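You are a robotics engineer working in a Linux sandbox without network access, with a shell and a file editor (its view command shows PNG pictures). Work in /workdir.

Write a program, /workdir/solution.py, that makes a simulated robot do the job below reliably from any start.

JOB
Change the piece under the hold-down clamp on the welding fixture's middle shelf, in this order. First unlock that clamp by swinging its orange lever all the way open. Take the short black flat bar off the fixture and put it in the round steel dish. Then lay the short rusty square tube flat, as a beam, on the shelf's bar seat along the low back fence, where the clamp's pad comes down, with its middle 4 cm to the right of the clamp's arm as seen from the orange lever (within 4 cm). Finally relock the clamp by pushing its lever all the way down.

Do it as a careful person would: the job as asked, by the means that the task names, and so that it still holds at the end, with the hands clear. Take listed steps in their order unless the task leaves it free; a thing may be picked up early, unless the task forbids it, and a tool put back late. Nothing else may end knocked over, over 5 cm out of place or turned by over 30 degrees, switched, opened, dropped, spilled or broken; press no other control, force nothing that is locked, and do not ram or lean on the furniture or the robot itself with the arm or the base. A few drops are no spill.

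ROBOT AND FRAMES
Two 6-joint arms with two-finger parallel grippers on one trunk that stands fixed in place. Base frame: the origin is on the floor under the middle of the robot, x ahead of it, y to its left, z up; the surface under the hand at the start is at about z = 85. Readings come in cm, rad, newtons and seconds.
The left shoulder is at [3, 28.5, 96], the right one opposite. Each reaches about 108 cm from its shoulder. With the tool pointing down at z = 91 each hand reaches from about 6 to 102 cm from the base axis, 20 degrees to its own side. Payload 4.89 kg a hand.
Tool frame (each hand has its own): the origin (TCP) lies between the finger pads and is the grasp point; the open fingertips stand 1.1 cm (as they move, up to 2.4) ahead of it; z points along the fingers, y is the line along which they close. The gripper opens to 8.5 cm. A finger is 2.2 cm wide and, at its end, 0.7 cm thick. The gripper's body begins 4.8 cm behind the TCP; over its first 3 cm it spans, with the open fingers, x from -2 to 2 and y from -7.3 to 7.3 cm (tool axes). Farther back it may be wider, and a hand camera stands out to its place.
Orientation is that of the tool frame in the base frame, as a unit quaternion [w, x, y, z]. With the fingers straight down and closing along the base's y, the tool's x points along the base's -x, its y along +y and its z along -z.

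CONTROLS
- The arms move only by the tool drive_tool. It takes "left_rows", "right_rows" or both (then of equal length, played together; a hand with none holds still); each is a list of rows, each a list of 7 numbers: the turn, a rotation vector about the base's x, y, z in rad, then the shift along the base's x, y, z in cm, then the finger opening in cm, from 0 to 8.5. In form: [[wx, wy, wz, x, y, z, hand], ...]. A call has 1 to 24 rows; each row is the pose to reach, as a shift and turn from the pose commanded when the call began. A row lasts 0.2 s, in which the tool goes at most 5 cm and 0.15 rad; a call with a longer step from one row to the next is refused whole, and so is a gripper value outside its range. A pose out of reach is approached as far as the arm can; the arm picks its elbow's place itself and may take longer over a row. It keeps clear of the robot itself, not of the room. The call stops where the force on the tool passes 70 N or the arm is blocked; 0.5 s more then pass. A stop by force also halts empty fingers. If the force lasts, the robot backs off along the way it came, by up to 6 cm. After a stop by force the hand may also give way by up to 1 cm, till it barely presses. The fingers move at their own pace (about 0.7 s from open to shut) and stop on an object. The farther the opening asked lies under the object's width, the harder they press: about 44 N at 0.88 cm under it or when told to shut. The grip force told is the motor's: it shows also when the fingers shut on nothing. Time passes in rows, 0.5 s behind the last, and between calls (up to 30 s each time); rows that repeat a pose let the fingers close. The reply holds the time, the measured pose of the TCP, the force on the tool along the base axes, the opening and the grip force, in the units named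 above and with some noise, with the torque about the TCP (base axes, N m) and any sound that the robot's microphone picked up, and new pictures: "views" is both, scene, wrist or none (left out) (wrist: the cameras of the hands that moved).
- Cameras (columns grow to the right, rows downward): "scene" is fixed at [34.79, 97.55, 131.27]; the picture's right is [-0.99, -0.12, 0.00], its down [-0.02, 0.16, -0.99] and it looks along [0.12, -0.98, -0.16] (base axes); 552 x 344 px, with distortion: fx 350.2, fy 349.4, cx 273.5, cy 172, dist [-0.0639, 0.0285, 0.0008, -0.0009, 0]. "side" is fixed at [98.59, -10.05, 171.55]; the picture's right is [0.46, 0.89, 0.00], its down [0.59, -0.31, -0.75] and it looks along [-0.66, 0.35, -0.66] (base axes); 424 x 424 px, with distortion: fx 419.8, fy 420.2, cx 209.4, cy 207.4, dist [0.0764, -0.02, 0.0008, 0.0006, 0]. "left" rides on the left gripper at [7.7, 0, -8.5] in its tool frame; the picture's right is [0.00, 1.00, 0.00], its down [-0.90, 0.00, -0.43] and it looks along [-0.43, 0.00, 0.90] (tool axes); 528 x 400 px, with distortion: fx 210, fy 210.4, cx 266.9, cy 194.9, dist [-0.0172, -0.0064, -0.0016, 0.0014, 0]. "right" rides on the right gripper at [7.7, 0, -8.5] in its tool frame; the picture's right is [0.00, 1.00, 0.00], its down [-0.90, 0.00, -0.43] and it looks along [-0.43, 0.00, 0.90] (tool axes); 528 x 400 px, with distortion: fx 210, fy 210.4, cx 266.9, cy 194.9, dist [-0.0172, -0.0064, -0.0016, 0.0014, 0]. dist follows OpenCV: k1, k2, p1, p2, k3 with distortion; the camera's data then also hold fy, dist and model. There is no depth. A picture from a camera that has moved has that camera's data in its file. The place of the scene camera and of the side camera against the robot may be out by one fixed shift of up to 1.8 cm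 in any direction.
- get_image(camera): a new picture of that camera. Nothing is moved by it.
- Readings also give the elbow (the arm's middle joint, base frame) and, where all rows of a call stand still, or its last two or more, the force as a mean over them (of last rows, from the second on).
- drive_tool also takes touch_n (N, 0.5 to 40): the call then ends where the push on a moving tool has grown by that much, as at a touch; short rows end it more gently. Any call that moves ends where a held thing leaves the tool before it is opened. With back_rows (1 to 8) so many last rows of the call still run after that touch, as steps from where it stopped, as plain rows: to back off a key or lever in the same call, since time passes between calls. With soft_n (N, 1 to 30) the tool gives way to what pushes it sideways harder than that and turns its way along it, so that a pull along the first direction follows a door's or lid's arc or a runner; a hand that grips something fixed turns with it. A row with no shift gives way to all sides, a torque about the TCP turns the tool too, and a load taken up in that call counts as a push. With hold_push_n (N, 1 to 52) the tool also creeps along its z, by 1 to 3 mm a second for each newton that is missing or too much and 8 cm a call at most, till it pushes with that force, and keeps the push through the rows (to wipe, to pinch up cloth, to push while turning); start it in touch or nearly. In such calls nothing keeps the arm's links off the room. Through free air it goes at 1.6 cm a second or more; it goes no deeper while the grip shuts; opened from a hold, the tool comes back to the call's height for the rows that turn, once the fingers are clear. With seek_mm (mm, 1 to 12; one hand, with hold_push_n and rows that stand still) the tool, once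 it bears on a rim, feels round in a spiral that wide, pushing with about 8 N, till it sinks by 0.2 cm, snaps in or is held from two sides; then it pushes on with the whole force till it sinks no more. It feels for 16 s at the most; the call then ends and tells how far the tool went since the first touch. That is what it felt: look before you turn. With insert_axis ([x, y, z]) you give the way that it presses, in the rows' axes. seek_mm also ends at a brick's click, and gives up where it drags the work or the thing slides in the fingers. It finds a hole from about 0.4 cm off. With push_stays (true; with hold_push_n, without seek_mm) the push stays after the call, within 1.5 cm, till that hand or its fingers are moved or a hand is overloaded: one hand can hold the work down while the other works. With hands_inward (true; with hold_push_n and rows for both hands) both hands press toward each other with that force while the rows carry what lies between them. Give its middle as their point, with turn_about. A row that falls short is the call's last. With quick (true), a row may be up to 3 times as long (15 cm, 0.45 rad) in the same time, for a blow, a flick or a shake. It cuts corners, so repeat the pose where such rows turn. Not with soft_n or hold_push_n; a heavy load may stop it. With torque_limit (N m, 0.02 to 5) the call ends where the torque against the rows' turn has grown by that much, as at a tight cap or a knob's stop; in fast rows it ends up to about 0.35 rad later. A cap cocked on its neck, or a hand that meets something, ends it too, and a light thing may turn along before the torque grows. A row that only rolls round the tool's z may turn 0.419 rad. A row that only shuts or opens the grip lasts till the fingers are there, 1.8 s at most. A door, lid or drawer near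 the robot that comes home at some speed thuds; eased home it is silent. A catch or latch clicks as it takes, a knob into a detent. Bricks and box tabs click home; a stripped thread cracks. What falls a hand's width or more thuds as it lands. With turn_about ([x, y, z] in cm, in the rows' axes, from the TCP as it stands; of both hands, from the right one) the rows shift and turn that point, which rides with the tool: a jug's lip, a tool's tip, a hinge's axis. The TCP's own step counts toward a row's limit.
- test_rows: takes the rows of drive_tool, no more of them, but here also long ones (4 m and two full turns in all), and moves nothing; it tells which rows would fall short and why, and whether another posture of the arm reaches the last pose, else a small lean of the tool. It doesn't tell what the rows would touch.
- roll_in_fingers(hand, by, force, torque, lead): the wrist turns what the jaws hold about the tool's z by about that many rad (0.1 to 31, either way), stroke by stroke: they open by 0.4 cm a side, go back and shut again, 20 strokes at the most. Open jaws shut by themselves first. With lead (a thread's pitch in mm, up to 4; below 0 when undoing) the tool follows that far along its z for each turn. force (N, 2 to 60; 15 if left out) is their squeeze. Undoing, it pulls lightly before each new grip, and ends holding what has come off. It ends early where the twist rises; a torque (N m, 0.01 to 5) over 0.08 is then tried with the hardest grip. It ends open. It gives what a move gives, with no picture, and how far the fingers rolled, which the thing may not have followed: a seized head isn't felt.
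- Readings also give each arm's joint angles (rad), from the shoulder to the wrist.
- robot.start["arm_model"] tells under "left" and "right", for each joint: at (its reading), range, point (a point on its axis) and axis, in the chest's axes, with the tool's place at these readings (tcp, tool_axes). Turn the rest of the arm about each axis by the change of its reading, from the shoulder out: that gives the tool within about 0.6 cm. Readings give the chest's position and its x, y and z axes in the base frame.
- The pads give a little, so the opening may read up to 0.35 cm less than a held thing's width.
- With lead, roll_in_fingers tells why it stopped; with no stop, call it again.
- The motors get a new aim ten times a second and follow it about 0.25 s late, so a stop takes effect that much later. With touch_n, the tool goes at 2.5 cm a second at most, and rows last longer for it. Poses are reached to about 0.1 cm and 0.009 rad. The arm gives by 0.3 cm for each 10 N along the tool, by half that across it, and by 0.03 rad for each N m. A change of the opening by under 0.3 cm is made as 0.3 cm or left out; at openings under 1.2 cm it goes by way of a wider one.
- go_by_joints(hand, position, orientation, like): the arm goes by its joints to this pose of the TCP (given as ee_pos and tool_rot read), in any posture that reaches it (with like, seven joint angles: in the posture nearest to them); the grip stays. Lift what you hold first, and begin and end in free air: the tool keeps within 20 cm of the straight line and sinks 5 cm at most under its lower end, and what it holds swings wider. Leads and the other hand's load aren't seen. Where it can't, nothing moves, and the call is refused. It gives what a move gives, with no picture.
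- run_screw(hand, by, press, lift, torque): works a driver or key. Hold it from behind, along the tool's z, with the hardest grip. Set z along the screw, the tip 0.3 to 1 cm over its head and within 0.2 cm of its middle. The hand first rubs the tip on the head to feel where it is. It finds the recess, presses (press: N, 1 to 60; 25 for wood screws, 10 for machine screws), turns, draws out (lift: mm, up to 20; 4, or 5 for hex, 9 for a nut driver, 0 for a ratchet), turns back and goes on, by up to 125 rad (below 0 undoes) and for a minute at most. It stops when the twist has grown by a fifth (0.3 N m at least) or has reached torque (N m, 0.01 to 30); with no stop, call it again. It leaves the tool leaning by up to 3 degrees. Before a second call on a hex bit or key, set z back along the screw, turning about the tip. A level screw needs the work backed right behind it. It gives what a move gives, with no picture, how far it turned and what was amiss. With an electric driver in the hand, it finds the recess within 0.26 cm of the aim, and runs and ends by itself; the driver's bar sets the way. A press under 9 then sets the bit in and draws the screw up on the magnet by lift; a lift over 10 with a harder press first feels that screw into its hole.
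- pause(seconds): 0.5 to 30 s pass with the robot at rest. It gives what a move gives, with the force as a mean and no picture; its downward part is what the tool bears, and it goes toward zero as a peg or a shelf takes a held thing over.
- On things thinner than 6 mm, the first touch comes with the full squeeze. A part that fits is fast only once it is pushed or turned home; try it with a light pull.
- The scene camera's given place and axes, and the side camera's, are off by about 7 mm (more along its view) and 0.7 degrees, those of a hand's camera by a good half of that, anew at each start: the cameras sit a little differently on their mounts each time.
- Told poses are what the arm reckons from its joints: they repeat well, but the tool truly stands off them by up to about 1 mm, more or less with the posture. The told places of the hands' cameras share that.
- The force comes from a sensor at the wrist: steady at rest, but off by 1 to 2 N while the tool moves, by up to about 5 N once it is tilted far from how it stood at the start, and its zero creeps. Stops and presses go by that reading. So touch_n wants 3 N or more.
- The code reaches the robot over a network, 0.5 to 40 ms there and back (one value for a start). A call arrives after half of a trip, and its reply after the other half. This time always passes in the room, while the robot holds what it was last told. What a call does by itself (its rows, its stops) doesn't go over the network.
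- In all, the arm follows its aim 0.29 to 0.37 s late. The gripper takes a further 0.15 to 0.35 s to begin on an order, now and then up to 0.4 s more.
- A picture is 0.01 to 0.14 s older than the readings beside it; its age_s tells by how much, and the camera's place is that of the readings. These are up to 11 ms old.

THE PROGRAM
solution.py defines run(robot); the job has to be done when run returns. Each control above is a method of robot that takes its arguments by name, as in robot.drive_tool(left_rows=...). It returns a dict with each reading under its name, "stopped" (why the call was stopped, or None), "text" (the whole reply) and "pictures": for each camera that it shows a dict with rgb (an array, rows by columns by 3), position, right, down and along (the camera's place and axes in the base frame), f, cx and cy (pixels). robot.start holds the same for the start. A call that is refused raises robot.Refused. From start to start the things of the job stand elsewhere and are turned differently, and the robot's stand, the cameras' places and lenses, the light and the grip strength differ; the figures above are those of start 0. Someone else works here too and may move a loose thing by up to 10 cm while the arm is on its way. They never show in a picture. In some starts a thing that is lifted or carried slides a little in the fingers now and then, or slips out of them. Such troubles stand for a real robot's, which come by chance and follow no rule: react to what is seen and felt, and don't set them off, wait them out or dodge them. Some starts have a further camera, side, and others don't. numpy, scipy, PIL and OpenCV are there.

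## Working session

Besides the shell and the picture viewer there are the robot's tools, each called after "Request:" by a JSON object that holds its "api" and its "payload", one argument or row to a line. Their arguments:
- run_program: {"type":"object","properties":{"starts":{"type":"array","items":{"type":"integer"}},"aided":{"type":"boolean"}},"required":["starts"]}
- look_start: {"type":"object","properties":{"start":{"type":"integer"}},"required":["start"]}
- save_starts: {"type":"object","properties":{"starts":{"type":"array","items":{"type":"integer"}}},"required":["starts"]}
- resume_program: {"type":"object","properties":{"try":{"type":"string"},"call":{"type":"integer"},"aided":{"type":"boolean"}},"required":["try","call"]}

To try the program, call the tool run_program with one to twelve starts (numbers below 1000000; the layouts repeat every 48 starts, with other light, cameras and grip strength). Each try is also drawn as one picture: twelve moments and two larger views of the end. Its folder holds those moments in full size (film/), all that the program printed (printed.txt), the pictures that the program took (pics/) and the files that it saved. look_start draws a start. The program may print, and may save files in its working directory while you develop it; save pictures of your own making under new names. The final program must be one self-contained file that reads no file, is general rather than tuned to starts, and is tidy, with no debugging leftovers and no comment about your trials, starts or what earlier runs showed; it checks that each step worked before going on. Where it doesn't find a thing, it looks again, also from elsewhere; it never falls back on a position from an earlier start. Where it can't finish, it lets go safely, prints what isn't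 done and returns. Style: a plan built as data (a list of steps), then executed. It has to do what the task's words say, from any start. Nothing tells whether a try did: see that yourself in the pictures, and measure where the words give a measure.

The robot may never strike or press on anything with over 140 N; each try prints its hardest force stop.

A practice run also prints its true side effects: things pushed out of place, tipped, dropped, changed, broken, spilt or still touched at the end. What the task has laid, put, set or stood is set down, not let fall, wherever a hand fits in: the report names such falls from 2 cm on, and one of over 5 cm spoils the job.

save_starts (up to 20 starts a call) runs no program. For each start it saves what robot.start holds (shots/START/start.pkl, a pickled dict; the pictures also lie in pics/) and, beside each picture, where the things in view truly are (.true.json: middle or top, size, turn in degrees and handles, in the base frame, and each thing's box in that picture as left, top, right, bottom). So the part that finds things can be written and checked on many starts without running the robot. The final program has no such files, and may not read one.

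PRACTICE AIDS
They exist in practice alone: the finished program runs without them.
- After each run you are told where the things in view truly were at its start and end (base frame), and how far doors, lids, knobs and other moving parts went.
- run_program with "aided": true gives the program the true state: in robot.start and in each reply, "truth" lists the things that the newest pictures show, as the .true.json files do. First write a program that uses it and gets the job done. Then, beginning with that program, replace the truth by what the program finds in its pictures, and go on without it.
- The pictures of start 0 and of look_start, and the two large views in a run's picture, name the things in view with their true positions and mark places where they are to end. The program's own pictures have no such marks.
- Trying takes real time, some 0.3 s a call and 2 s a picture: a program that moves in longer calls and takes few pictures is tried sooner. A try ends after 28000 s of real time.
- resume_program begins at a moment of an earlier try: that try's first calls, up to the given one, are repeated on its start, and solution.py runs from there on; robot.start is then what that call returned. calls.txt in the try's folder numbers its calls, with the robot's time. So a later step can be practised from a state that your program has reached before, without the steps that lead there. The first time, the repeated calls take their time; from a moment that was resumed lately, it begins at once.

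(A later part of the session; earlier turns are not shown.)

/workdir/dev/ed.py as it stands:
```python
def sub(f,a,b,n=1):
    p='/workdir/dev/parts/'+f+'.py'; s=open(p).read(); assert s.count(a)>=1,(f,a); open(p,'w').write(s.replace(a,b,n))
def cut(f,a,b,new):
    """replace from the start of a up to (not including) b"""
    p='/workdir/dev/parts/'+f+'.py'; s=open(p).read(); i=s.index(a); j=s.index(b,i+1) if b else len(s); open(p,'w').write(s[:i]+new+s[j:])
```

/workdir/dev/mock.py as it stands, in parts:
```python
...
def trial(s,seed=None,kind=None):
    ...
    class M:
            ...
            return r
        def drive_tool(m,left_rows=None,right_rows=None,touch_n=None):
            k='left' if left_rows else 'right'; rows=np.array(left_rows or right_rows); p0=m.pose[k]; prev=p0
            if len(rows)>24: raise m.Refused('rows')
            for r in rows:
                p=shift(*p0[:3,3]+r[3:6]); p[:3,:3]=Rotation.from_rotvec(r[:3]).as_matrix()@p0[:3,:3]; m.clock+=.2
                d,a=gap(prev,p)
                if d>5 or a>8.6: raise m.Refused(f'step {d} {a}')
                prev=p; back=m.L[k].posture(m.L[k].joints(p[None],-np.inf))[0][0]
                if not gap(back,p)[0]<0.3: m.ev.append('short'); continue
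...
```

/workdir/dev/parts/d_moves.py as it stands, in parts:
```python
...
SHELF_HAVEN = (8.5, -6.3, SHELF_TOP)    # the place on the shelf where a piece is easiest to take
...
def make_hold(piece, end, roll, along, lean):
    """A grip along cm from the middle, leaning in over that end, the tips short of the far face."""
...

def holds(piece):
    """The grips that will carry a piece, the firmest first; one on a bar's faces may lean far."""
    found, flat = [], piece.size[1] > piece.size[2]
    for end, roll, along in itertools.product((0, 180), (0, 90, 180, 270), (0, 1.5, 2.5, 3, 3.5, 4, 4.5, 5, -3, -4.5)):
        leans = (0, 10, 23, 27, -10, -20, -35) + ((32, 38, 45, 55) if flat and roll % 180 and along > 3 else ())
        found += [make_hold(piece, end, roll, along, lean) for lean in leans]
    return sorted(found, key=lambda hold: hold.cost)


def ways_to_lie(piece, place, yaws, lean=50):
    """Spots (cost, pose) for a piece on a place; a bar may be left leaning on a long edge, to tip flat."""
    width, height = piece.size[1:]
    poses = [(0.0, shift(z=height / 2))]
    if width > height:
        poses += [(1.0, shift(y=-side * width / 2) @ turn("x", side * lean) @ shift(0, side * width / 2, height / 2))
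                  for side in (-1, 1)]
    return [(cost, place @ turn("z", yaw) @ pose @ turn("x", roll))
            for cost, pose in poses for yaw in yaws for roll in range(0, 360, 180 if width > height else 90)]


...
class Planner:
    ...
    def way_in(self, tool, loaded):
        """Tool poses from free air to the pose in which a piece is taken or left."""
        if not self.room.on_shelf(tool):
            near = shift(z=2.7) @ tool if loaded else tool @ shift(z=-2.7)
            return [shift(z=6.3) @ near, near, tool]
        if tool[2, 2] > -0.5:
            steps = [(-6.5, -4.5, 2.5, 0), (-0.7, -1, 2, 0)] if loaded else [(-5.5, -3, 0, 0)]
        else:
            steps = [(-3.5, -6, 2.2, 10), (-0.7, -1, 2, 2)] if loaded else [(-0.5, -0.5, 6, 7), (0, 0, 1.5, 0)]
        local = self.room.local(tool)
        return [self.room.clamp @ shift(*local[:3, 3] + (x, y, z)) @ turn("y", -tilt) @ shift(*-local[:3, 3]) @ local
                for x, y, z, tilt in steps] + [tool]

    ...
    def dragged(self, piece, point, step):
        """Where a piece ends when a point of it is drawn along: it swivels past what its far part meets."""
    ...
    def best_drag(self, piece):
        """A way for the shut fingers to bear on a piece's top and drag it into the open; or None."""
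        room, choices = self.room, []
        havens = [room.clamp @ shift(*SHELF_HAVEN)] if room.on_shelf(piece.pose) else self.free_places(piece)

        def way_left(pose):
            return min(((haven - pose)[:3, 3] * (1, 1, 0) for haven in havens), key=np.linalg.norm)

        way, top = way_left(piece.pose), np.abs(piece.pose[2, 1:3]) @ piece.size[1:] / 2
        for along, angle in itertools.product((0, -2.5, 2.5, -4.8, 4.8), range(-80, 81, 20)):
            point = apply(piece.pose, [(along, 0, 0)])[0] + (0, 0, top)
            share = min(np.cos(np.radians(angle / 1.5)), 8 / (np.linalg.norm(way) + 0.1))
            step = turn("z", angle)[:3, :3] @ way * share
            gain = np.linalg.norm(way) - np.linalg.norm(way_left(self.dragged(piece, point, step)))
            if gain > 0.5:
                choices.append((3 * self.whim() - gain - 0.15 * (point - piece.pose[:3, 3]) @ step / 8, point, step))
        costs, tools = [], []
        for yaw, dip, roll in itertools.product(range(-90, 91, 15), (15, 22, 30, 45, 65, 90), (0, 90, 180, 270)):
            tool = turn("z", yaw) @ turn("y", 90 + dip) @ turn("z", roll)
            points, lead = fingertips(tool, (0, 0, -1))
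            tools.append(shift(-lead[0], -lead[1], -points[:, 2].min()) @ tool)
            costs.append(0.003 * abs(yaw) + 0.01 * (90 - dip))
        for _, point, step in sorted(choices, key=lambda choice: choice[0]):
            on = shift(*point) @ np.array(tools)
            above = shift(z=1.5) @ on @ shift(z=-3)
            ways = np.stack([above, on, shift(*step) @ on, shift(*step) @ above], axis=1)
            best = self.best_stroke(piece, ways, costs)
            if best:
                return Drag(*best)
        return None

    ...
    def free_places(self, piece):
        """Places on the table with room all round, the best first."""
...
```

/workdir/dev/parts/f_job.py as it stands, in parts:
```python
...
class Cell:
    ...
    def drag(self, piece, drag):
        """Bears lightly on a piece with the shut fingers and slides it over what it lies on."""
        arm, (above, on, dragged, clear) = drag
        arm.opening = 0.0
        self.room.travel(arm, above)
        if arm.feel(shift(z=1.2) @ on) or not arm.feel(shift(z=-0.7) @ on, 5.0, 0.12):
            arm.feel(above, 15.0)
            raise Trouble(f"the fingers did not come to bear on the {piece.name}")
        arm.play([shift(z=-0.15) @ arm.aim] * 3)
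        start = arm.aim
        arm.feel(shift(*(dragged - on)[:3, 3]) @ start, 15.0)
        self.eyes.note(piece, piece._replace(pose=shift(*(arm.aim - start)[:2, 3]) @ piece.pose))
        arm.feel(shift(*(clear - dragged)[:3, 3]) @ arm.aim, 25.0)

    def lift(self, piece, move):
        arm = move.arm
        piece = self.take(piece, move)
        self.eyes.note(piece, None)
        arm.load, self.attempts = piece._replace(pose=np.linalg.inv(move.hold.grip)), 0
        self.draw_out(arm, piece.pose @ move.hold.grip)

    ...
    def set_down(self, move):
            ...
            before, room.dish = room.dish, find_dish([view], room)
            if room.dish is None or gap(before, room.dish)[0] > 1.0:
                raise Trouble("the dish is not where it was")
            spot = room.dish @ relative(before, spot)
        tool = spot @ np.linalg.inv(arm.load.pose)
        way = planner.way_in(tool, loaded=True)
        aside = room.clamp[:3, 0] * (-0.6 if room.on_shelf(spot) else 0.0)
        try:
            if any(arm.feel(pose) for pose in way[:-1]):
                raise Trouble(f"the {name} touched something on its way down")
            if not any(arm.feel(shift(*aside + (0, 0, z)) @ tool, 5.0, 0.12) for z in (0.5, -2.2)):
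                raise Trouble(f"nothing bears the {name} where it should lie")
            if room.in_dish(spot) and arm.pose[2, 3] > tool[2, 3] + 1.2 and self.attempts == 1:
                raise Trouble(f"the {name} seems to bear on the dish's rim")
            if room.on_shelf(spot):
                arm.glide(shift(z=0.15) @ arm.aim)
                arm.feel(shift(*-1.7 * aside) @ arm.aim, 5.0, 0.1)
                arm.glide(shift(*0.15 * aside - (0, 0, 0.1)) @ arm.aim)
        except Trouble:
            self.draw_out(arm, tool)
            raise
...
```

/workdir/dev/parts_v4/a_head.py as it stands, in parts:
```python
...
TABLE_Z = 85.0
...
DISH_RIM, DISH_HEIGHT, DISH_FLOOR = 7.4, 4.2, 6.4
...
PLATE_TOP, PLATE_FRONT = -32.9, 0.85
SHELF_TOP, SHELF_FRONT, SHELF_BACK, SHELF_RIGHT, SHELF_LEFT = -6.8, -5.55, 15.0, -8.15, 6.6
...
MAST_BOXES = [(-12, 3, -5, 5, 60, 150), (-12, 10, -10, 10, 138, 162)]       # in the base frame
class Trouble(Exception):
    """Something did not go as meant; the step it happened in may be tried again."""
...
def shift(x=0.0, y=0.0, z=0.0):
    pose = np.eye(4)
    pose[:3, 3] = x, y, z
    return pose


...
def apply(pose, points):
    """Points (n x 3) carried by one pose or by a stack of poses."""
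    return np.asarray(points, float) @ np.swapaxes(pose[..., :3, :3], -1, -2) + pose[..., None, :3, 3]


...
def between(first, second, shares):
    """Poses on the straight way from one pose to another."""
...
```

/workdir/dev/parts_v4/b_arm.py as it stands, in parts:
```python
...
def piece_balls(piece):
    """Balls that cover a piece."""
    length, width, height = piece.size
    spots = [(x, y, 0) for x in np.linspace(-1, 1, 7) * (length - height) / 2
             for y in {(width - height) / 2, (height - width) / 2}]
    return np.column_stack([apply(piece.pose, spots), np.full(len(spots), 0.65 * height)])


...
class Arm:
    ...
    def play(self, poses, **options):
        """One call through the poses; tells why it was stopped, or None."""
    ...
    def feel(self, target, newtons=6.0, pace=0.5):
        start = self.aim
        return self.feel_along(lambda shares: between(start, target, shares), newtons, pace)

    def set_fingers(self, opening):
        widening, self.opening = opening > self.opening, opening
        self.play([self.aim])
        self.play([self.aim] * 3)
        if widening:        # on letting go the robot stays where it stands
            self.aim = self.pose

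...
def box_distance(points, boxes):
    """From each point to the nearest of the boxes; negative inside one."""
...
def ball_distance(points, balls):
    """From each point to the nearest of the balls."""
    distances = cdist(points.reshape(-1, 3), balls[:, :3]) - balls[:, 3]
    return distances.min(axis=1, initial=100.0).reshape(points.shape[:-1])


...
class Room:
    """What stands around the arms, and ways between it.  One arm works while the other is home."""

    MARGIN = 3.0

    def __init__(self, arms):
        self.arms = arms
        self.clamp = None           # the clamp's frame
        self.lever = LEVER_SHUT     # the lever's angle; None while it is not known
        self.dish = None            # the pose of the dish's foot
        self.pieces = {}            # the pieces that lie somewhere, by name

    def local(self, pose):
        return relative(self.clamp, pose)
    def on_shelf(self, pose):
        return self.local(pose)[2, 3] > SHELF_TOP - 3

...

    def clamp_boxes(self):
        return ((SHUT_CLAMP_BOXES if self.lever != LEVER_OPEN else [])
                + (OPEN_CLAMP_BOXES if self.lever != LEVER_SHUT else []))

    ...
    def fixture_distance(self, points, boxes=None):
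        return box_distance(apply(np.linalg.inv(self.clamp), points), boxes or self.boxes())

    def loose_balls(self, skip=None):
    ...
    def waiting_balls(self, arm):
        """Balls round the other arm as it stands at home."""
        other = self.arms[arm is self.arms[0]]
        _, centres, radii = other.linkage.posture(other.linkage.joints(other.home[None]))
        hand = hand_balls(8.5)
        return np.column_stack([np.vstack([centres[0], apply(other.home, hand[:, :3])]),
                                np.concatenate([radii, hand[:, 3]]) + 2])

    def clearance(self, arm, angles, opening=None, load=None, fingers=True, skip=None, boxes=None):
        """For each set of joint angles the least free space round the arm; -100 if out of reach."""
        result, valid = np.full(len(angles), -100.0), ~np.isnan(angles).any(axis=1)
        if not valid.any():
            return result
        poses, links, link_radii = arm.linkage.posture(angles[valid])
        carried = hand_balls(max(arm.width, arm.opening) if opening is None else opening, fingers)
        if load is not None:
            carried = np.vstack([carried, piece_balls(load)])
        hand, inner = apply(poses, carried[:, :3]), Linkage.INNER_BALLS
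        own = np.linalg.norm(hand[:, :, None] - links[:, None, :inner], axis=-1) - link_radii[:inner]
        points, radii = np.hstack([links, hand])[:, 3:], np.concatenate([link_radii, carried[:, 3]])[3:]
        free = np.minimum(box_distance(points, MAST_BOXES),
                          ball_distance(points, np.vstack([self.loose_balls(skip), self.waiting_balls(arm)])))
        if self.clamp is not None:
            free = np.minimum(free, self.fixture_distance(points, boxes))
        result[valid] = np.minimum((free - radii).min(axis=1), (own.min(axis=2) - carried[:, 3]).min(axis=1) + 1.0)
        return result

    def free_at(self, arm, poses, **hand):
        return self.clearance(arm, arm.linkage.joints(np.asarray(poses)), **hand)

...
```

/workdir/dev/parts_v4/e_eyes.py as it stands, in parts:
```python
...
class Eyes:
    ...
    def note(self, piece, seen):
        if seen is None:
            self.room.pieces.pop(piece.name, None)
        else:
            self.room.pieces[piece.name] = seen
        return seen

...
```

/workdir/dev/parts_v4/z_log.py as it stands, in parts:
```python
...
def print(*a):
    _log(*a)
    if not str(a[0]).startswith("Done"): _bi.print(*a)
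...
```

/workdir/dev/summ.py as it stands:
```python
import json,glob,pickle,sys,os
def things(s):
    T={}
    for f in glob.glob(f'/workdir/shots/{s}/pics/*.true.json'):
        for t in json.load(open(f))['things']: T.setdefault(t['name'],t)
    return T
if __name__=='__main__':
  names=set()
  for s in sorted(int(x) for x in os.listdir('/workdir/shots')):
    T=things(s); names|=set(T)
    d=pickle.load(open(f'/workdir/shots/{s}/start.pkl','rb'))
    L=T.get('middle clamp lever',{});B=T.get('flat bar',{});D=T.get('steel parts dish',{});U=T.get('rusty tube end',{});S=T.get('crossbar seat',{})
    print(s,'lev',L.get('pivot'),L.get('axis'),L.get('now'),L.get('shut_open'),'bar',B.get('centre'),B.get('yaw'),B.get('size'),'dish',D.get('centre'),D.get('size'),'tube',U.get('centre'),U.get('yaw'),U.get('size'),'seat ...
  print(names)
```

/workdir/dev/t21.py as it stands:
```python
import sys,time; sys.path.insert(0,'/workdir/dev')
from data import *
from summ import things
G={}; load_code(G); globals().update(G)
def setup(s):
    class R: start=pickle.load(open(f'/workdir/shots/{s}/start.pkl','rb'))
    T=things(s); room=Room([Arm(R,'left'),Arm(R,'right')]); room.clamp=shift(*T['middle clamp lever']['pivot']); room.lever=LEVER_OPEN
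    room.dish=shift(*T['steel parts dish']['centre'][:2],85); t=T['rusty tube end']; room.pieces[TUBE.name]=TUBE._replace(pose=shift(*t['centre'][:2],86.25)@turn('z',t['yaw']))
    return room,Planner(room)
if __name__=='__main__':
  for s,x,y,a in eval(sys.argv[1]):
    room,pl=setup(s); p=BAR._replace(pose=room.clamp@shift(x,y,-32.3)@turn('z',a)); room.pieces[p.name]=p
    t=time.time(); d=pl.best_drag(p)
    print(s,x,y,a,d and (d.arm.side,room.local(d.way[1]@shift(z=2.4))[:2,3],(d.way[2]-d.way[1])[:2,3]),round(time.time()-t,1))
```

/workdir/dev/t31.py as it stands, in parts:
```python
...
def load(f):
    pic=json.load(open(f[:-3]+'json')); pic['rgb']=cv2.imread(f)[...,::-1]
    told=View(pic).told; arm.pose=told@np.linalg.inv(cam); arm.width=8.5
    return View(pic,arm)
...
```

```bash
cd /workdir && python dev/lifts.py tube | cut -c1-150; sed -n 1,60p runs/026_start2006/printed.txt | head -5; ls runs/026_start2006 | head -20; python - <<'EOF'
import pickle
s=pickle.load(open('/workdir/shots/0/start.pkl','rb')); print(s.keys()); print(s['text'][:1500])
EOF
```

```text
square tube 0.0 3.0 0 21.3 ok 025_start7 
square tube 0.0 4.5 23 19.2 ok 026_start2008 
square tube 2.5 0.0 -27 37.2 SLIP+3 012_start47 
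square tube 2.5 3.0 0 21.5 SLIP+4 025_start2002 
square tube 2.5 3.0 0 21.6 ok 011_start32 
square tube 2.5 3.0 0 21.7 SLIP+6 020_start16 
square tube 2.5 3.0 0 22.0 SLIP+4 020_start16 
square tube 2.5 3.0 0 22.6 ok 022_start8  [0.02 0.   0.05] 0.9 err [0.14 0.01 0.07] [0.52 0.5 ]
square tube 2.5 3.0 0 24.3 ok 017_start1  [-0.06  0.    0.04] 0.3 err [-0.12  0.    0.08] [0.74 0.66]
square tube 2.5 3.0 0 25.1 SLIP+4 026_start2005 
square tube 2.5 3.0 0 26.2 SLIP+1 026_start2005 
square tube 2.5 3.0 0 27.6 ok 025_start7  [0.09 0.   0.02] 0.0 err [ 0.1   0.05 -0.01] [0.58 0.48]
square tube 2.5 3.0 0 27.7 SLIP+6 019_start7 
square tube 2.5 3.0 0 32.9 SLIP+6 020_start31 
square tube 2.5 3.0 0 34.9 ok 018_start2  [-0.09  0.   -0.01] 0.1 err [-0.05  0.05  0.04] [0.69 0.65]
square tube 2.5 3.0 0 36.9 ok 025_start2001  [ 0.03  0.   -0.02] 0.4 err [ 0.07 -0.05 -0.07] [0.59 0.47]
square tube 2.5 3.0 0 37.9 ok 018_start9  [-0.05  0.    0.15] 3.1 err [-0.14 -0.03 -0.18] [0.52 0.32]
square tube 2.5 3.0 0 41.9 SLIP+3 012_start29 
square tube 2.5 3.0 0 42.0 ok 022_start29  [-0.11  0.    0.14] 2.5 err [-0.16 -0.06 -0.03] [0.67 0.48]
square tube 2.5 3.0 10 27.7 ok 019_start7  [ 0.1  -0.    0.44] 6.1 err [-0.09 -0.03  0.43] [0.46 0.27]
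square tube 2.5 3.5 -10 26.8 ok 012_start11 
square tube 2.5 3.5 0 25.8 ok 026_start2005  [-0.02  0.    0.63] 9.9 err [-0.15  0.01  0.6 ] [0.51 0.48]
square tube 2.5 3.5 0 30.7 ok 026_start2009  [0.15 0.   0.28] 4.6 err [ 0.19 -0.03  0.11] [0.44 0.23]
square tube 2.5 3.5 10 33.0 ok 020_start31  [-0.2   0.   -0.09] 1.2 err [-0.07  0.09 -0.1 ] [0.61 0.43]
square tube 2.5 3.5 10 38.6 ok 025_start2004  [-0.36  0.    0.02] 1.9 err [-0.42  0.02  0.13] [0.55 0.29]
square tube 2.5 3.5 23 26.0 SLIP+7 026_start2005  [-0.58  0.   -0.35] 8.2 err [-0.61  0.09 -0.27] [0.47 0.29]
square tube 2.5 4.0 10 21.7 ok 020_start16  [-0.16  0.    0.05] 0.0 err [-0.1   0.06 -0.03] [0.6  0.51]
square tube 2.5 4.5 23 26.7 ok 022_start40  [-0.01  0.    0.03] 0.7 err [-0.06  0.02  0.12] [0.6  0.58]
square tube 2.5 4.5 23 26.8 ok 018_start6  [0.04 0.   0.08] 0.5 err [-0.    0.08  0.15] [0.7  0.61]
square tube 2.5 4.5 23 27.2 ok 021_start40  [-0.26  0.    0.1 ] 0.7 err [-0.04  0.06  0.04] [0.61 0.45]
square tube 2.5 4.5 23 28.5 ok 014_start3 
square tube 2.5 4.5 23 28.8 ok 022_start3  [-0.01  0.    0.05] 0.7 err [-0.16 -0.02  0.11] [0.66 0.61]
square tube 2.5 4.5 23 29.2 ok 012_start3 
square tube 2.5 4.5 23 36.9 ok 014_start13 
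square tube 2.5 4.5 23 37.4 ok 022_start13  [0.03 0.   0.2 ] 2.1 err [-0.37 -0.08 -0.36] [0.55 0.43]
square tube 2.5 5.0 23 26.1 ok 026_start2008  [ 0.65  0.   -0.33] 0.6 err [-0.4  -0.03 -0.95] [0.55 0.37]
square tube 2.6 3.0 0 21.5 ok 025_start2002  [-0.06  0.    0.65] 11.5 err [ 0.03  0.02 -1.17] [0.44 0.16]
square tube 2.6 3.0 0 21.5 ok 026_start2007  [0.03 0.   0.09] 1.7 err [-0.09 -0.06 -0.64] [0.54 0.48]
square tube 2.6 3.0 0 21.9 ok 026_start2002  [0.02 0.   0.06] 1.1 err [ 0.12  0.05 -0.06] [0.58 0.53]
square tube 2.6 3.0 0 23.3 ok 018_start21  [-0.02  0.    0.17] 1.8 err [-0.05  0.05  0.16] [0.7  0.65]
square tube 2.6 3.0 0 31.3 SLIP+4 026_start2009 
square tube 2.6 3.0 0 32.1 ok 025_start1001  [0.13 0.   0.26] 4.0 err [ 0.11  0.   -0.07] [0.63 0.53]
square tube 2.6 3.0 0 36.1 ok 012_start47 
square tube 2.6 3.0 0 36.5 SLIP+3 012_start47 
square tube 2.6 3.0 0 40.2 ok 025_start2003  [-0.06  0.    0.03] 0.6 err [ 0.14  0.03 -0.02] [0.73 0.71]
square tube 2.6 3.5 -10 37.6 ok 018_start12  [-0.09  0.    0.27] 2.4 err [-0.14 -0.02  0.37] [0.63 0.55]
square tube 2.6 3.5 0 28.1 ok 019_start7  [0.01 0.   0.  ] 0.8 err [-0.02  0.02 -0.04] [0.59 0.39]
square tube 2.6 4.5 23 20.9 ok 014_start18 
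square tube 2.6 4.5 23 20.9 ok 022_start18  [-0.13  0.    0.03] 0.3 err [-0.11 -0.    0.07] [0.64 0.5 ]
square tube 2.6 4.5 23 22.5 ok 014_start5 
square tube 2.6 5.0 27 20.6 ok 022_start18  [-0.12  0.    0.18] 0.3 err [-0.08  0.07  0.18] [0.63 0.6 ]
The flat bar slipped out of the left hand.
Trying to put the flat bar in the dish: the flat bar has to be taken again.
Trying to put the flat bar in the dish: there is no free way for the left arm.
The flat bar slipped out of the left hand.
Trying to put the flat bar in the dish: the flat bar has to be taken again.
calls.txt
film
film.png
log.txt
pics
printed.txt
solution.py
view_001.pkl
view_002.pkl
view_007.pkl
view_009.pkl
view_011.pkl
view_013.pkl
view_015.pkl
view_017.pkl
view_028.pkl
view_030.pkl
view_032.pkl
view_045.pkl
view_047.pkl
dict_keys(['stopped', 'text', 'clock', 'left_ee_pos', 'left_tool_rot', 'left_ft_force', 'left_torque', 'left_grip_width', 'left_finger_force', 'left_joint angles', 'left_elbow', 'right_ee_pos', 'right_tool_rot', 'right_ft_force', 'right_torque', 'right_grip_width', 'right_finger_force', 'right_joint angles', 'right_elbow', 'chest position', 'chest axes', 'pictures', 'arm_model'])
clock: 0.0
left_ee_pos: [31.53, 22.58, 136.47]
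left_tool_rot: [0.0, 0.0, 1.0, 0.0]
left_ft_force: [0.0, 0.0, 0.0]
left_torque: [0.0, 0.0, 0.0]
left_grip_width: 8.52
left_finger_force: 0.1
left_joint angles: [0.22, -0.284, 0.0, 1.199, 0.916, 1.571, 0.22]
left_elbow: [-5.8, 43.9, 136.81]
right_ee_pos: [38.03, -7.96, 136.53]
right_tool_rot: [0.001, 0.001, 1.0, 0.002]
right_ft_force: [0.0, 0.0, 0.0]
right_torque: [0.0, 0.0, 0.0]
right_grip_width: 8.52
right_finger_force: 0.0
right_joint angles: [0.524, 0.058, 0.0, 0.909, 0.97, 1.569, 0.525]
right_elbow: [7.7, -40.18, 138.4]
chest position: [-0.01, -0.01, 95.99]
chest axes: [[1.0, -0.0002, 0.0], [0.0002, 1.0, 0.0], [0.0, 0.0, 1.0]]
```

```bash
cd /workdir && cat > dev/x_drag.py <<'EOF'
import numpy as np
PUSH=8.0; STEP=np.array([-6.5,4.5,0.]); N=16
def run(robot):
    r=robot.start; print(r['left_ee_pos'],r['left_ft_force'],r['left_torque'])
    for k in range(1):
        rows=[[0,0,0,0,0,0,0]]*3+[[0,0,0,*(STEP*(i+1)/N),0] for i in range(N)]
        r=robot.drive_tool(left_rows=rows,hold_push_n=PUSH,insert_axis=[0,0,-1],touch_n=25)
        print(r['text'][:900])
    r=robot.drive_tool(left_rows=[[0,0,0,-.4*i,0,.7*i,0] for i in range(1,8)])
    print(r['left_ee_pos'],r['left_ft_force'])
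EOF
cp dev/x_drag.py solution.py
```

```text
(no output)
```

Request:
{"api": "resume_program", "payload": {
  "try": "026_start2006",
  "call": 96
}}

```text
start 2006: the program ran to its end; ended at 274 s after 2 calls; force stops 0; side effects: flat bar was dropped, not set down; picture: runs/027_start2006/film.png
truly, at the start (base frame, cm): middle clamp lever middle [47.8, 18.8, 116.8], turned to -0.0 degrees (shut 0.0, open 58.0); flat bar middle [64.0, 15.0, 112.9], turned -90.0 degrees; steel parts dish middle [36.2, -12.8, 87.1], turned 22.0 degrees; rusty tube end middle [29.7, 19.1, 86.3], turned 61.0 degrees; crossbar seat top [65.4, 20.1, 112.3], turned -90.0 degrees; right clamp bar middle [61.3, -11.0, 138.7], turned to 0.0 degrees (shut -1.0, open 82.0); right push clamp plunger middle [66.1, -10.6, 133.5], slid to 0.0 (shut -0.1, open 1.4); right push clamp lever middle [64.7, -18.6, 133.5], turned to 0.0 degrees (shut 0.0, open 98.0); middle clamp bar middle [61.4, 18.8, 118.2], turned to -0.0 degrees (shut -1.0, open 82.0); left clamp bar middle [61.3, 51.2, 138.1], turned to 0.0 degrees (shut -1.0, open 82.0); right clamp lever middle [62.9, -24.5, 138.7], turned to -0.0 degrees (shut 0.0, open 58.0); left push clamp lever middle [62.1, 53.6, 133.6], turned to 98.0 degrees (shut 0.0, open 98.0); left push clamp plunger middle [66.1, 52.0, 133.6], slid to 1.21 (shut -0.1, open 1.4); foot plate middle [65.9, -7.6, 104.8], turned -90.0 degrees; welding fixture middle [63.7, 19.8, 115.6], turned -90.0 degrees
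truly, at the end (base frame, cm): middle clamp lever middle [49.1, 18.8, 123.8], turned to 57.3 degrees (shut 0.0, open 58.0); flat bar middle [53.8, -2.4, 86.5], turned 25.0 degrees; steel parts dish middle [36.2, -12.8, 87.1], turned 22.0 degrees; rusty tube end middle [29.7, 19.1, 86.3], turned 61.0 degrees; crossbar seat top [65.4, 20.1, 112.3], turned -90.0 degrees; knurled table bolt middle [57.5, 2.5, 86.2], turned -90.0 degrees; knurled table bolt middle [67.5, 7.5, 86.2], turned -90.0 degrees; foot plate middle [65.9, -7.6, 104.8], turned -90.0 degrees; welding fixture middle [63.7, 19.8, 115.6], turned -90.0 degrees; middle clamp bar middle [57.3, 18.8, 122.4], turned to 77.9 degrees (shut -1.0, open 82.0); right clamp lever middle [62.9, -24.5, 138.7], turned to 0.0 degrees (shut 0.0, open 58.0); foot plate middle [32.4, -45.0, 91.3], turned -90.0 degrees; right push clamp lever middle [64.7, -18.6, 133.5], turned to 0.0 degrees (shut 0.0, open 98.0); foot plate middle [33.3, -45.2, 90.7], turned -90.0 degrees; foot plate middle [33.0, -45.2, 90.1], turned -90.0 degrees; foot plate middle [32.5, -45.1, 89.5], turned -88.0 degrees
truly, parts that move: middle clamp lever turns from 0 (shut) to 58 (open) degrees: -0 at the start, -0 to 57.8 on the way, 57.3 at the end; right clamp bar turns from -1 (shut) to 82 (open) degrees: 0 at the start, 0 to 0 on the way, -0 at the end; right push clamp plunger slides from -1 (shut) to 14 (open) mm: 0 at the start, 0 to 0 on the way, -0 at the end; right push clamp lever turns from 0 (shut) to 98 (open) degrees: 0 at the start, 0 to 0 on the way, 0 at the end; middle clamp bar turns from -1 (shut) to 82 (open) degrees: -0 at the start, -0 to 79.2 on the way, 77.9 at the end; left clamp bar turns from -1 (shut) to 82 (open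) degrees: 0 at the start, 0 to 0 on the way, -0 at the end; right clamp lever turns from 0 (shut) to 58 (open) degrees: -0 at the start, -0 to -0 on the way, 0 at the end; left push clamp lever turns from 0 (shut) to 98 (open) degrees: 98 at the start, 98 to 98 on the way, 98 at the end
[52.64, -4.51, 89.37] [1.4, -1.6, 2.3] [0.17, 0.32, 0.11]
clock: 272.2
left_ee_pos: [46.21, -0.06, 88.17]
left_tool_rot: [0.379, 0.119, 0.916, -0.05]
left_ft_force: [1.2, -1.9, 1.2]
left_torque: [0.22, 0.28, 0.17]
left_grip_width: 0.0
left_finger_force: 17.3
left_joint angles: [0.703, 0.454, 0.0, 2.257, 3.445, 1.88, 0.326]
left_elbow: [19.7, 29.39, 134.21]
right_ee_pos: [32.98, -47.98, 134.02]
right_tool_rot: [0.001, 0.0, 1.0, -0.001]
right_ft_force: [-0.1, -0.5, 0.4]
right_torque: [0.06, -0.01, 0.01]
right_grip_width: 8.53
right_finger_force: 0.1
right_joint angles: [-0.724, -0.419, 0.0, 1.351, 0.934, 1.571, -0.724]
right_elbow: [-6.5, -30.01, 134.79]
left joints allow a turn about the tool's z of: [3.316, -2.618]
chest position: [-0.01, -0.03, 96.0]
chest axes: [[1.0, 0.0, 0.0], [0.0, 1.0, 0.0], [0.0, 0.0, 1.0]]
[43.37, 0.01, 93.06] [1.6, -1.3, 1.3]
```

```bash
cd /workdir && cat > dev/x_drag.py <<'EOF'
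import numpy as np
PUSH=20.0; STEP=np.array([-6.5,4.5,0.]); N=4
def run(robot):
    r=robot.start; print(r['left_ee_pos'],r['left_ft_force'],r['left_torque'])
    r=robot.drive_tool(left_rows=[[0,0,0,0,0,0,0]]*6,hold_push_n=PUSH,insert_axis=[0,0,-1]); print(r['left_ee_pos'],r['left_ft_force'],r['stopped'])
    for k in range(6):
        rows=[[0,0,0,*(STEP/6*(i+1)/N),0] for i in range(N)]
        r=robot.drive_tool(left_rows=rows,hold_push_n=PUSH,insert_axis=[0,0,-1])
        print(r['left_ee_pos'],r['left_ft_force'],r['stopped'])
    r=robot.drive_tool(left_rows=[[0,0,0,-.4*i,0,.7*i,0] for i in range(1,8)])
    print(r['left_ee_pos'],r['left_ft_force'])
EOF
cp dev/x_drag.py solution.py
```

```text
(no output)
```

Request:
{"api": "resume_program", "payload": {
  "try": "026_start2006",
  "call": 96
}}

```text
start 2006: the program ran to its end; ended at 280 s after 8 calls; force stops 0; side effects: flat bar was dropped, not set down; picture: runs/028_start2006/film.png
truly, at the start (base frame, cm): middle clamp lever middle [47.8, 18.8, 116.8], turned to -0.0 degrees (shut 0.0, open 58.0); flat bar middle [64.0, 15.0, 112.9], turned -90.0 degrees; steel parts dish middle [36.2, -12.8, 87.1], turned 22.0 degrees; rusty tube end middle [29.7, 19.1, 86.3], turned 61.0 degrees; crossbar seat top [65.4, 20.1, 112.3], turned -90.0 degrees; right clamp bar middle [61.3, -11.0, 138.7], turned to 0.0 degrees (shut -1.0, open 82.0); right push clamp plunger middle [66.1, -10.6, 133.5], slid to 0.0 (shut -0.1, open 1.4); right push clamp lever middle [64.7, -18.6, 133.5], turned to 0.0 degrees (shut 0.0, open 98.0); middle clamp bar middle [61.4, 18.8, 118.2], turned to -0.0 degrees (shut -1.0, open 82.0); left clamp bar middle [61.3, 51.2, 138.1], turned to 0.0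 degrees (shut -1.0, open 82.0); right clamp lever middle [62.9, -24.5, 138.7], turned to -0.0 degrees (shut 0.0, open 58.0); left push clamp lever middle [62.1, 53.6, 133.6], turned to 98.0 degrees (shut 0.0, open 98.0); left push clamp plunger middle [66.1, 52.0, 133.6], slid to 1.21 (shut -0.1, open 1.4); foot plate middle [65.9, -7.6, 104.8], turned -90.0 degrees; welding fixture middle [63.7, 19.8, 115.6], turned -90.0 degrees
truly, at the end (base frame, cm): middle clamp lever middle [49.1, 18.8, 123.8], turned to 57.2 degrees (shut 0.0, open 58.0); flat bar middle [49.5, -0.1, 85.6], turned 11.0 degrees; steel parts dish middle [36.2, -12.8, 87.1], turned 22.0 degrees; rusty tube end middle [29.7, 19.1, 86.3], turned 61.0 degrees; crossbar seat top [65.4, 20.1, 112.3], turned -90.0 degrees; knurled table bolt middle [57.5, 2.5, 86.2], turned -90.0 degrees; knurled table bolt middle [67.5, 7.5, 86.2], turned -90.0 degrees; foot plate middle [65.9, -7.6, 104.8], turned -90.0 degrees; welding fixture middle [63.7, 19.8, 115.6], turned -90.0 degrees; middle clamp bar middle [57.3, 18.8, 122.4], turned to 77.4 degrees (shut -1.0, open 82.0); right clamp lever middle [62.9, -24.5, 138.7], turned to 0.0 degrees (shut 0.0, open 58.0); foot plate middle [32.4, -45.0, 91.3], turned -90.0 degrees; right push clamp lever middle [64.7, -18.6, 133.5], turned to 0.0 degrees (shut 0.0, open 98.0); foot plate middle [33.3, -45.2, 90.7], turned -90.0 degrees; foot plate middle [33.0, -45.2, 90.1], turned -90.0 degrees; foot plate middle [32.5, -45.1, 89.5], turned -88.0 degrees
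truly, parts that move: middle clamp lever turns from 0 (shut) to 58 (open) degrees: -0 at the start, -0 to 57.4 on the way, 57.2 at the end; right clamp bar turns from -1 (shut) to 82 (open) degrees: 0 at the start, 0 to 0 on the way, 0 at the end; right push clamp plunger slides from -1 (shut) to 14 (open) mm: 0 at the start, 0 to 0 on the way, 0 at the end; right push clamp lever turns from 0 (shut) to 98 (open) degrees: 0 at the start, 0 to 0 on the way, 0 at the end; middle clamp bar turns from -1 (shut) to 82 (open) degrees: -0 at the start, -0 to 78.1 on the way, 77.4 at the end; left clamp bar turns from -1 (shut) to 82 (open) degrees: 0 at the start, 0 to 0 on the way, 0 at the end; right clamp lever turns from 0 (shut) to 58 (open) degrees: -0 at the start, -0 to -0 on the way, 0 at the end; left push clamp lever turns from 0 (shut) to 98 (open) degrees: 98 at the start, 98 to 98 on the way, 98 at the end
[52.64, -4.51, 89.37] [1.4, -1.6, 2.3] [0.17, 0.32, 0.11]
[52.61, -4.5, 89.33] [-2.3, 0.8, 20.2] None
[51.68, -3.99, 89.22] [4.9, -6.4, 18.7] None
[50.58, -3.22, 89.14] [3.0, -4.2, 19.8] None
[49.51, -2.37, 89.07] [3.9, -3.3, 16.9] None
[48.52, -1.72, 89.02] [5.9, -5.6, 20.3] None
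[47.25, -0.87, 88.99] [1.9, -4.1, 18.1] None
[46.28, -0.15, 88.95] [5.7, -4.8, 19.9] None
[43.4, -0.01, 93.04] [0.8, -1.4, 1.1]
```

```bash
cd /workdir && cat > dev/x_drag.py <<'EOF'
import numpy as np
PUSH=20.0; STEP=np.array([-7.92,0.81,0.]); N=22
def run(robot):
    r=robot.start; print(r['left_ee_pos'],r['left_ft_force'],r['left_torque'])
    r=robot.drive_tool(left_rows=[[0,0,0,0,0,0,0]]*5,hold_push_n=PUSH,insert_axis=[0,0,-1]); print(r['left_ee_pos'],r['left_ft_force'],r['stopped'])
    rows=[[0,0,0,*(STEP*min(i+1,N)/N),0] for i in range(N+2)]
    r=robot.drive_tool(left_rows=rows,hold_push_n=PUSH,insert_axis=[0,0,-1],touch_n=35)
    print(r['left_ee_pos'],r['left_ft_force'],r['stopped'])
    r=robot.drive_tool(left_rows=[[0,0,0,-.4*i,0,.5*i,0] for i in range(1,8)])
    print(r['left_ee_pos'],r['left_ft_force'])
EOF
cp dev/x_drag.py solution.py
```

```text
(no output)
```

Request:
{"api": "resume_program", "payload": {
  "try": "026_start2006",
  "call": 58
}}

```text
start 2006: the program ran to its end; ended at 162 s after 3 calls; force stops 0; side effects: flat bar was dropped, not set down; picture: runs/029_start2006/film.png
truly, at the start (base frame, cm): middle clamp lever middle [47.8, 18.8, 116.8], turned to -0.0 degrees (shut 0.0, open 58.0); flat bar middle [64.0, 15.0, 112.9], turned -90.0 degrees; steel parts dish middle [36.2, -12.8, 87.1], turned 22.0 degrees; rusty tube end middle [29.7, 19.1, 86.3], turned 61.0 degrees; crossbar seat top [65.4, 20.1, 112.3], turned -90.0 degrees; right clamp bar middle [61.3, -11.0, 138.7], turned to 0.0 degrees (shut -1.0, open 82.0); right push clamp plunger middle [66.1, -10.6, 133.5], slid to 0.0 (shut -0.1, open 1.4); right push clamp lever middle [64.7, -18.6, 133.5], turned to 0.0 degrees (shut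 0.0, open 98.0); middle clamp bar middle [61.4, 18.8, 118.2], turned to -0.0 degrees (shut -1.0, open 82.0); left clamp bar middle [61.3, 51.2, 138.1], turned to 0.0 degrees (shut -1.0, open 82.0); right clamp lever middle [62.9, -24.5, 138.7], turned to -0.0 degrees (shut 0.0, open 58.0); left push clamp lever middle [62.1, 53.6, 133.6], turned to 98.0 degrees (shut 0.0, open 98.0); left push clamp plunger middle [66.1, 52.0, 133.6], slid to 1.21 (shut -0.1, open 1.4); foot plate middle [65.9, -7.6, 104.8], turned -90.0 degrees; welding fixture middle [63.7, 19.8, 115.6], turned -90.0 degrees
truly, at the end (base frame, cm): middle clamp lever middle [49.1, 18.8, 123.8], turned to 57.5 degrees (shut 0.0, open 58.0); flat bar middle [55.2, -3.8, 86.7], turned 45.0 degrees; steel parts dish middle [36.2, -12.8, 87.1], turned 22.0 degrees; rusty tube end middle [29.7, 19.1, 86.3], turned 61.0 degrees; crossbar seat top [65.4, 20.1, 112.3], turned -90.0 degrees; knurled table bolt middle [57.5, 2.5, 86.2], turned -90.0 degrees; foot plate middle [65.9, -7.6, 104.8], turned -90.0 degrees; knurled table bolt middle [67.5, 7.5, 86.2], turned -90.0 degrees; welding fixture middle [63.7, 19.8, 115.6], turned -90.0 degrees; right clamp lever middle [62.9, -24.5, 138.7], turned to 0.0 degrees (shut 0.0, open 58.0); middle clamp bar middle [57.2, 18.8, 122.4], turned to 78.4 degrees (shut -1.0, open 82.0); torch trigger middle [89.2, 3.5, 86.8], slid to -0.0 (shut 0.0, open 0.5); foot plate middle [32.4, -45.0, 91.3], turned -90.0 degrees; right push clamp lever middle [64.7, -18.6, 133.5], turned to 0.0 degrees (shut 0.0, open 98.0); foot plate middle [33.2, -45.0, 88.9], turned -89.0 degrees; welding torch middle [88.6, 7.2, 86.8], turned -144.0 degrees
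truly, parts that move: middle clamp lever turns from 0 (shut) to 58 (open) degrees: -0 at the start, -0 to 57.8 on the way, 57.5 at the end; right clamp bar turns from -1 (shut) to 82 (open) degrees: 0 at the start, 0 to 0 on the way, -0 at the end; right push clamp plunger slides from -1 (shut) to 14 (open) mm: 0 at the start, 0 to 0 on the way, -0 at the end; right push clamp lever turns from 0 (shut) to 98 (open) degrees: 0 at the start, 0 to 0 on the way, 0 at the end; middle clamp bar turns from -1 (shut) to 82 (open) degrees: -0 at the start, -0 to 79.2 on the way, 78.4 at the end; left clamp bar turns from -1 (shut) to 82 (open) degrees: 0 at the start, 0 to 0 on the way, -0 at the end; right clamp lever turns from 0 (shut) to 58 (open) degrees: -0 at the start, -0 to -0 on the way, 0 at the end; left push clamp lever turns from 0 (shut) to 98 (open) degrees: 98 at the start, 98 to 98 on the way, 98 at the end
[59.9, -5.59, 89.17] [1.3, -2.2, 3.0] [0.12, 0.34, 0.28]
[59.87, -5.59, 89.14] [1.6, -1.0, 20.6] None
[52.03, -4.87, 88.55] [4.6, -1.8, 20.1] None
[49.17, -4.83, 91.35] [1.3, -2.2, 1.8]
```

```bash
cd /workdir/dev && export OMP_NUM_THREADS=1 OPENBLAS_NUM_THREADS=1 && cat t30.py && python - <<'EOF'
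from ed import *
# force-held drag
sub('b_arm','''    def set_fingers(self, opening):''','''    def rub(self, step, newtons):
        """Presses down with a force, and keeps that up while it goes a level step (x, y)."""
        shares = np.clip(np.arange(-2, 22) / 20, 0, 1)
        self.play(between(self.aim, shift(*step) @ self.aim, shares),
                  hold_push_n=newtons, insert_axis=[0, 0, -1], touch_n=newtons + 15)

    def set_fingers(self, opening):''')
sub('f_job','''"""Bears lightly on a piece with the shut fingers''','''"""Bears on a piece with the shut fingers''')
cut('f_job','''        arm.play([shift(z=-0.15) @ arm.aim] * 3)''','''    def lift(self''','''        start = arm.pose
        arm.rub((dragged - on)[:2, 3], 20.0)
        self.eyes.note(piece, piece._replace(pose=shift(*(arm.pose - start)[:2, 3]) @ piece.pose))
        arm.feel(shift(*(clear - dragged)[:3, 3]) @ arm.aim, 30.0)

''')
sub('d_moves','''            gain = np.linalg.norm(way) - np.linalg.norm(way_left(self.dragged(piece, point, step)))
            if gain > 0.5:
''','''            gain = np.linalg.norm(way) - np.linalg.norm(way_left(self.dragged(piece, point, step)))
            xs, ys, _ = apply(np.linalg.inv(room.clamp), [point, point + step]).T
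            if not on_shelf and xs[1] < PLATE_FRONT:
                step[2] = TABLE_Z + 2 * top - point[2]
            if gain > 0.5 and (ys.min() > SHELF_RIGHT or not on_shelf):     # it would tip over the shelf's edge
''')
sub('d_moves','''        room, choices = self.room, []
        havens = [room.clamp @ shift(*SHELF_HAVEN)] if room.on_shelf(piece.pose) else self.free_places(piece)
''','''        room, choices, on_shelf = self.room, [], self.room.on_shelf(piece.pose)
        havens = [room.clamp @ shift(*SHELF_HAVEN)] if on_shelf else self.free_places(piece)
''')
sub('d_moves','''            above = shift(z=1.5) @ on @ shift(z=-3)''','''            above = shift(z=1.5) @ on @ shift(z=-3)''')
# grips
cut('d_moves','def holds(piece):','def ways_to_lie','''def holds(piece):
    """The grips that will carry a piece, the firmest first.

    Near a bar's end, one on its faces may lean far, and one on its thin edges hardly at all.
    """
    found, flat = [], piece.size[1] > piece.size[2]
    for end, roll, along in itertools.product((0, 180), (0, 90, 180, 270), (0, 1.5, 2.5, 3, 3.5, 4, 4.5, 5, -3, -4.5)):
        leans = (0, 10, 23, 27, -10, -20, -35)
        if flat and abs(along) > 3:
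            leans = leans + (32, 38, 45, 55) * (along > 0) if roll % 180 else (0, 10, -10)
        found += [make_hold(piece, end, roll, along, lean) for lean in leans]
    return sorted(found, key=lambda hold: hold.cost)


''')
# swing allowance
sub('b_arm','''    MARGIN = 3.0
''','''    MARGIN = 3.0
    SWING = 10.0        # how far a piece would reach down if it swung round between the fingers
''')
sub('b_arm','''        """For each set of joint angles the least free space round the arm; -100 if out of reach."""''',
'''        """For each set of joint angles the least free space round the arm; -100 if out of reach.

        A place counts as tight where the load, if it swung down, would sweep a loose thing along.
        """''')
cut('b_arm','''        free = np.minimum(box_distance(points, MAST_BOXES),''','''    def free_at(''','''        loose = self.loose_balls(skip)
        free = np.minimum(box_distance(points, MAST_BOXES),
                          ball_distance(points, np.vstack([loose, self.waiting_balls(arm)])))
        if self.clamp is not None:
            free = np.minimum(free, self.fixture_distance(points, boxes))
        free = np.minimum((free - radii).min(axis=1), (own.min(axis=2) - carried[:, 3]).min(axis=1) + 1.0)
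        if load is not None:
            swung = np.maximum(apply(poses, piece_balls(load)[:, :3]) - (0, 0, self.SWING), (-np.inf, -np.inf, TABLE_Z))
            free = np.minimum(free, np.maximum(ball_distance(swung, loose).min(axis=1), 1.0))
        result[valid] = free
        return result

''')
sub('b_arm','''    def clamp_boxes(self):''','''    def over_dish(self, pose):
        return self.dish is not None and np.hypot(*(pose - self.dish)[:2, 3]) < DISH_RIM

    def clamp_boxes(self):''')
sub('d_moves','''            return [shift(z=6.3) @ near, near, tool]''','''            return [shift(z=12 if loaded and self.room.over_dish(tool) else 6.3) @ near, near, tool]''')
sub('f_job','''            if any(arm.feel(pose) for pose in way[:-1]):
                raise Trouble(f"the {name} touched something on its way down")
            if not any(arm.feel(shift(*aside + (0, 0, z)) @ tool, 5.0, 0.12) for z in (0.5, -2.2)):
''','''            if any(arm.feel(pose) for pose in way[:-1]):
                if self.attempts < 5:       # if that happens everywhere, it is the piece that hangs down
                    raise Trouble(f"the {name} touched something on its way down")
            elif not any(arm.feel(shift(*aside + (0, 0, z)) @ tool, 5.0, 0.12) for z in (0.5, -2.2)):
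''')
EOF
sed -n '/def best_drag/,/def best_relay/p' parts/d_moves.py
```

```text
"""can pieces that fell on the base plate be got back?"""
import sys; sys.path.insert(0,'/workdir/dev')
from t21 import *
from multiprocessing import Pool
def case(k):
    rng=np.random.default_rng(k); s=int(rng.integers(48)); room,pl=setup(s); P=(BAR,TUBE)[k%3==2]
    if P is TUBE: room.pieces.clear()
    while True:
        x,y,a=rng.uniform(3,19),rng.uniform(-27,-3),rng.uniform(0,180)
        p=P._replace(pose=room.clamp@shift(x,y,PLATE_TOP+P.size[2]/2)@turn('z',a)); b=piece_balls(p)
        if (room.fixture_distance(b[:,:3],FIXTURE_BOXES[2:])>b[:,3]*.8).all(): break
    t=time.time(); res='stuck'; tr=[]
    for n in range(6):
        room.pieces[p.name]=p
        if pl.best_move(p,pl.table_spots(p)[::3]): res='ok'; break
        d=pl.best_drag(p)
        if d is None: res='none'; break
        pt=apply(d.way[1],[(0,0,2.4)])[0]; q=pl.dragged(p,pt,(d.way[2]-d.way[1])[:3,3]); l=room.local(q)
        if apply(np.linalg.inv(room.clamp),corners(p._replace(pose=q)))[:,0].max()<PLATE_FRONT: q=resting(p,q,TABLE_Z)
        p=p._replace(pose=q); tr.append((round(l[0,3]),round(l[1,3]))); pl.doubt+=.15
    return res,f"{res} k{k} s{s} px{room.clamp[0,3]:.0f} {P.name} {x:.0f},{y:.0f},{a:.0f} {tr} {time.time()-t:.0f}s"
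if __name__=='__main__':
  with Pool(2) as p:
    R=[]
    for r,txt in p.imap(case,eval(sys.argv[1])):
        R.append(r)
        if r!='ok' or len(sys.argv)>2: print(txt,flush=True)
    print({k:R.count(k) for k in set(R)})
    def best_drag(self, piece):
        """A way for the shut fingers to bear on a piece's top and drag it into the open; or None."""
        room, choices, on_shelf = self.room, [], self.room.on_shelf(piece.pose)
        havens = [room.clamp @ shift(*SHELF_HAVEN)] if on_shelf else self.free_places(piece)

        def way_left(pose):
            return min(((haven - pose)[:3, 3] * (1, 1, 0) for haven in havens), key=np.linalg.norm)

        way, top = way_left(piece.pose), np.abs(piece.pose[2, 1:3]) @ piece.size[1:] / 2
        for along, angle in itertools.product((0, -2.5, 2.5, -4.8, 4.8), range(-80, 81, 20)):
            point = apply(piece.pose, [(along, 0, 0)])[0] + (0, 0, top)
            share = min(np.cos(np.radians(angle / 1.5)), 8 / (np.linalg.norm(way) + 0.1))
            step = turn("z", angle)[:3, :3] @ way * share
            gain = np.linalg.norm(way) - np.linalg.norm(way_left(self.dragged(piece, point, step)))
            xs, ys, _ = apply(np.linalg.inv(room.clamp), [point, point + step]).T
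            if not on_shelf and xs[1] < PLATE_FRONT:
                step[2] = TABLE_Z + 2 * top - point[2]
            if gain > 0.5 and (ys.min() > SHELF_RIGHT or not on_shelf):     # it would tip over the shelf's edge
                choices.append((3 * self.whim() - gain - 0.15 * (point - piece.pose[:3, 3]) @ step / 8, point, step))
        costs, tools = [], []
        for yaw, dip, roll in itertools.product(range(-90, 91, 15), (15, 22, 30, 45, 65, 90), (0, 90, 180, 270)):
            tool = turn("z", yaw) @ turn("y", 90 + dip) @ turn("z", roll)
            points, lead = fingertips(tool, (0, 0, -1))
            tools.append(shift(-lead[0], -lead[1], -points[:, 2].min()) @ tool)
            costs.append(0.003 * abs(yaw) + 0.01 * (90 - dip))
        for _, point, step in sorted(choices, key=lambda choice: choice[0]):
            on = shift(*point) @ np.array(tools)
            above = shift(z=1.5) @ on @ shift(z=-3)
            ways = np.stack([above, on, shift(*step) @ on, shift(*step) @ above], axis=1)
            best = self.best_stroke(piece, ways, costs)
            if best:
                return Drag(*best)
        return None

    def best_relay(self, piece, goal_spots):
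```

```bash
cd /workdir/dev && export OMP_NUM_THREADS=1 OPENBLAS_NUM_THREADS=1 && sed -i 's/def drive_tool(m,left_rows=None,right_rows=None,touch_n=None):/def drive_tool(m,left_rows=None,right_rows=None,touch_n=None,**kw):/' mock.py && sed -i 's/q=pl.dragged(p,pt,(d.way\[2\]-d.way\[1\])\[:3,3\])/q=pl.dragged(p,pt,(d.way[2]-d.way[1])[:3,3]*(1,1,0))/' t30.py && time python t30.py 'range(60)'
```

```text
none k20 s42 px55 square tube 19,-10,81 [(16, -9)] 5s
none k22 s37 px50 flat bar 18,-18,34 [] 20s
none k57 s3 px85 flat bar 18,-14,116 [] 6s
{'none': 3, 'ok': 57}
real	1m38.735s
user	3m13.303s
sys	0m0.689s
```

```bash
cd /workdir && export OMP_NUM_THREADS=1 OPENBLAS_NUM_THREADS=1 && time python dev/mock.py any 5 > /tmp/m5.txt 2>&1; grep -c ^ok /tmp/m5.txt; grep -v ^ok /tmp/m5.txt | cut -c1-400; grep -E "free way|no place|no hand" /tmp/m5.txt | cut -c1-300; awk '{print $(NF-2)}' /tmp/m5.txt | sort -n | tail -5 | xargs; awk '{print $NF}' /tmp/m5.txt | sort -n | tail -5 | xargs
```

```text
47
FAIL 28 5 px80,19 slip flat bar ['slip [ 8. -8. -6.]'] ['1x The flat bar slipped out of the left hand.', '1x the flat bar has to be taken again.', '17x no hand can get at the flat bar where it lies.', '1x put the flat bar in the dish; lay the tube on the bar seat; relock the middle clamp; see that both pieces are still in place; take the hands away.'] clock 198.79999999999794 calls 113 cpu 17.4
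FAIL 28 5 px80,19 slip flat bar ['slip [ 8. -8. -6.]'] ['1x The flat bar slipped out of the left hand.', '1x the flat bar has to be taken again.', '17x no hand can get at the flat bar where it lies.', '1x put the flat bar in the dish; lay the tube on the bar seat; relock the middle clamp; see that b
140 145 150 165 171
15.8 16.0 17.4 20.2 20.3
real	4m23.145s
user	8m20.516s
sys	0m10.683s
```

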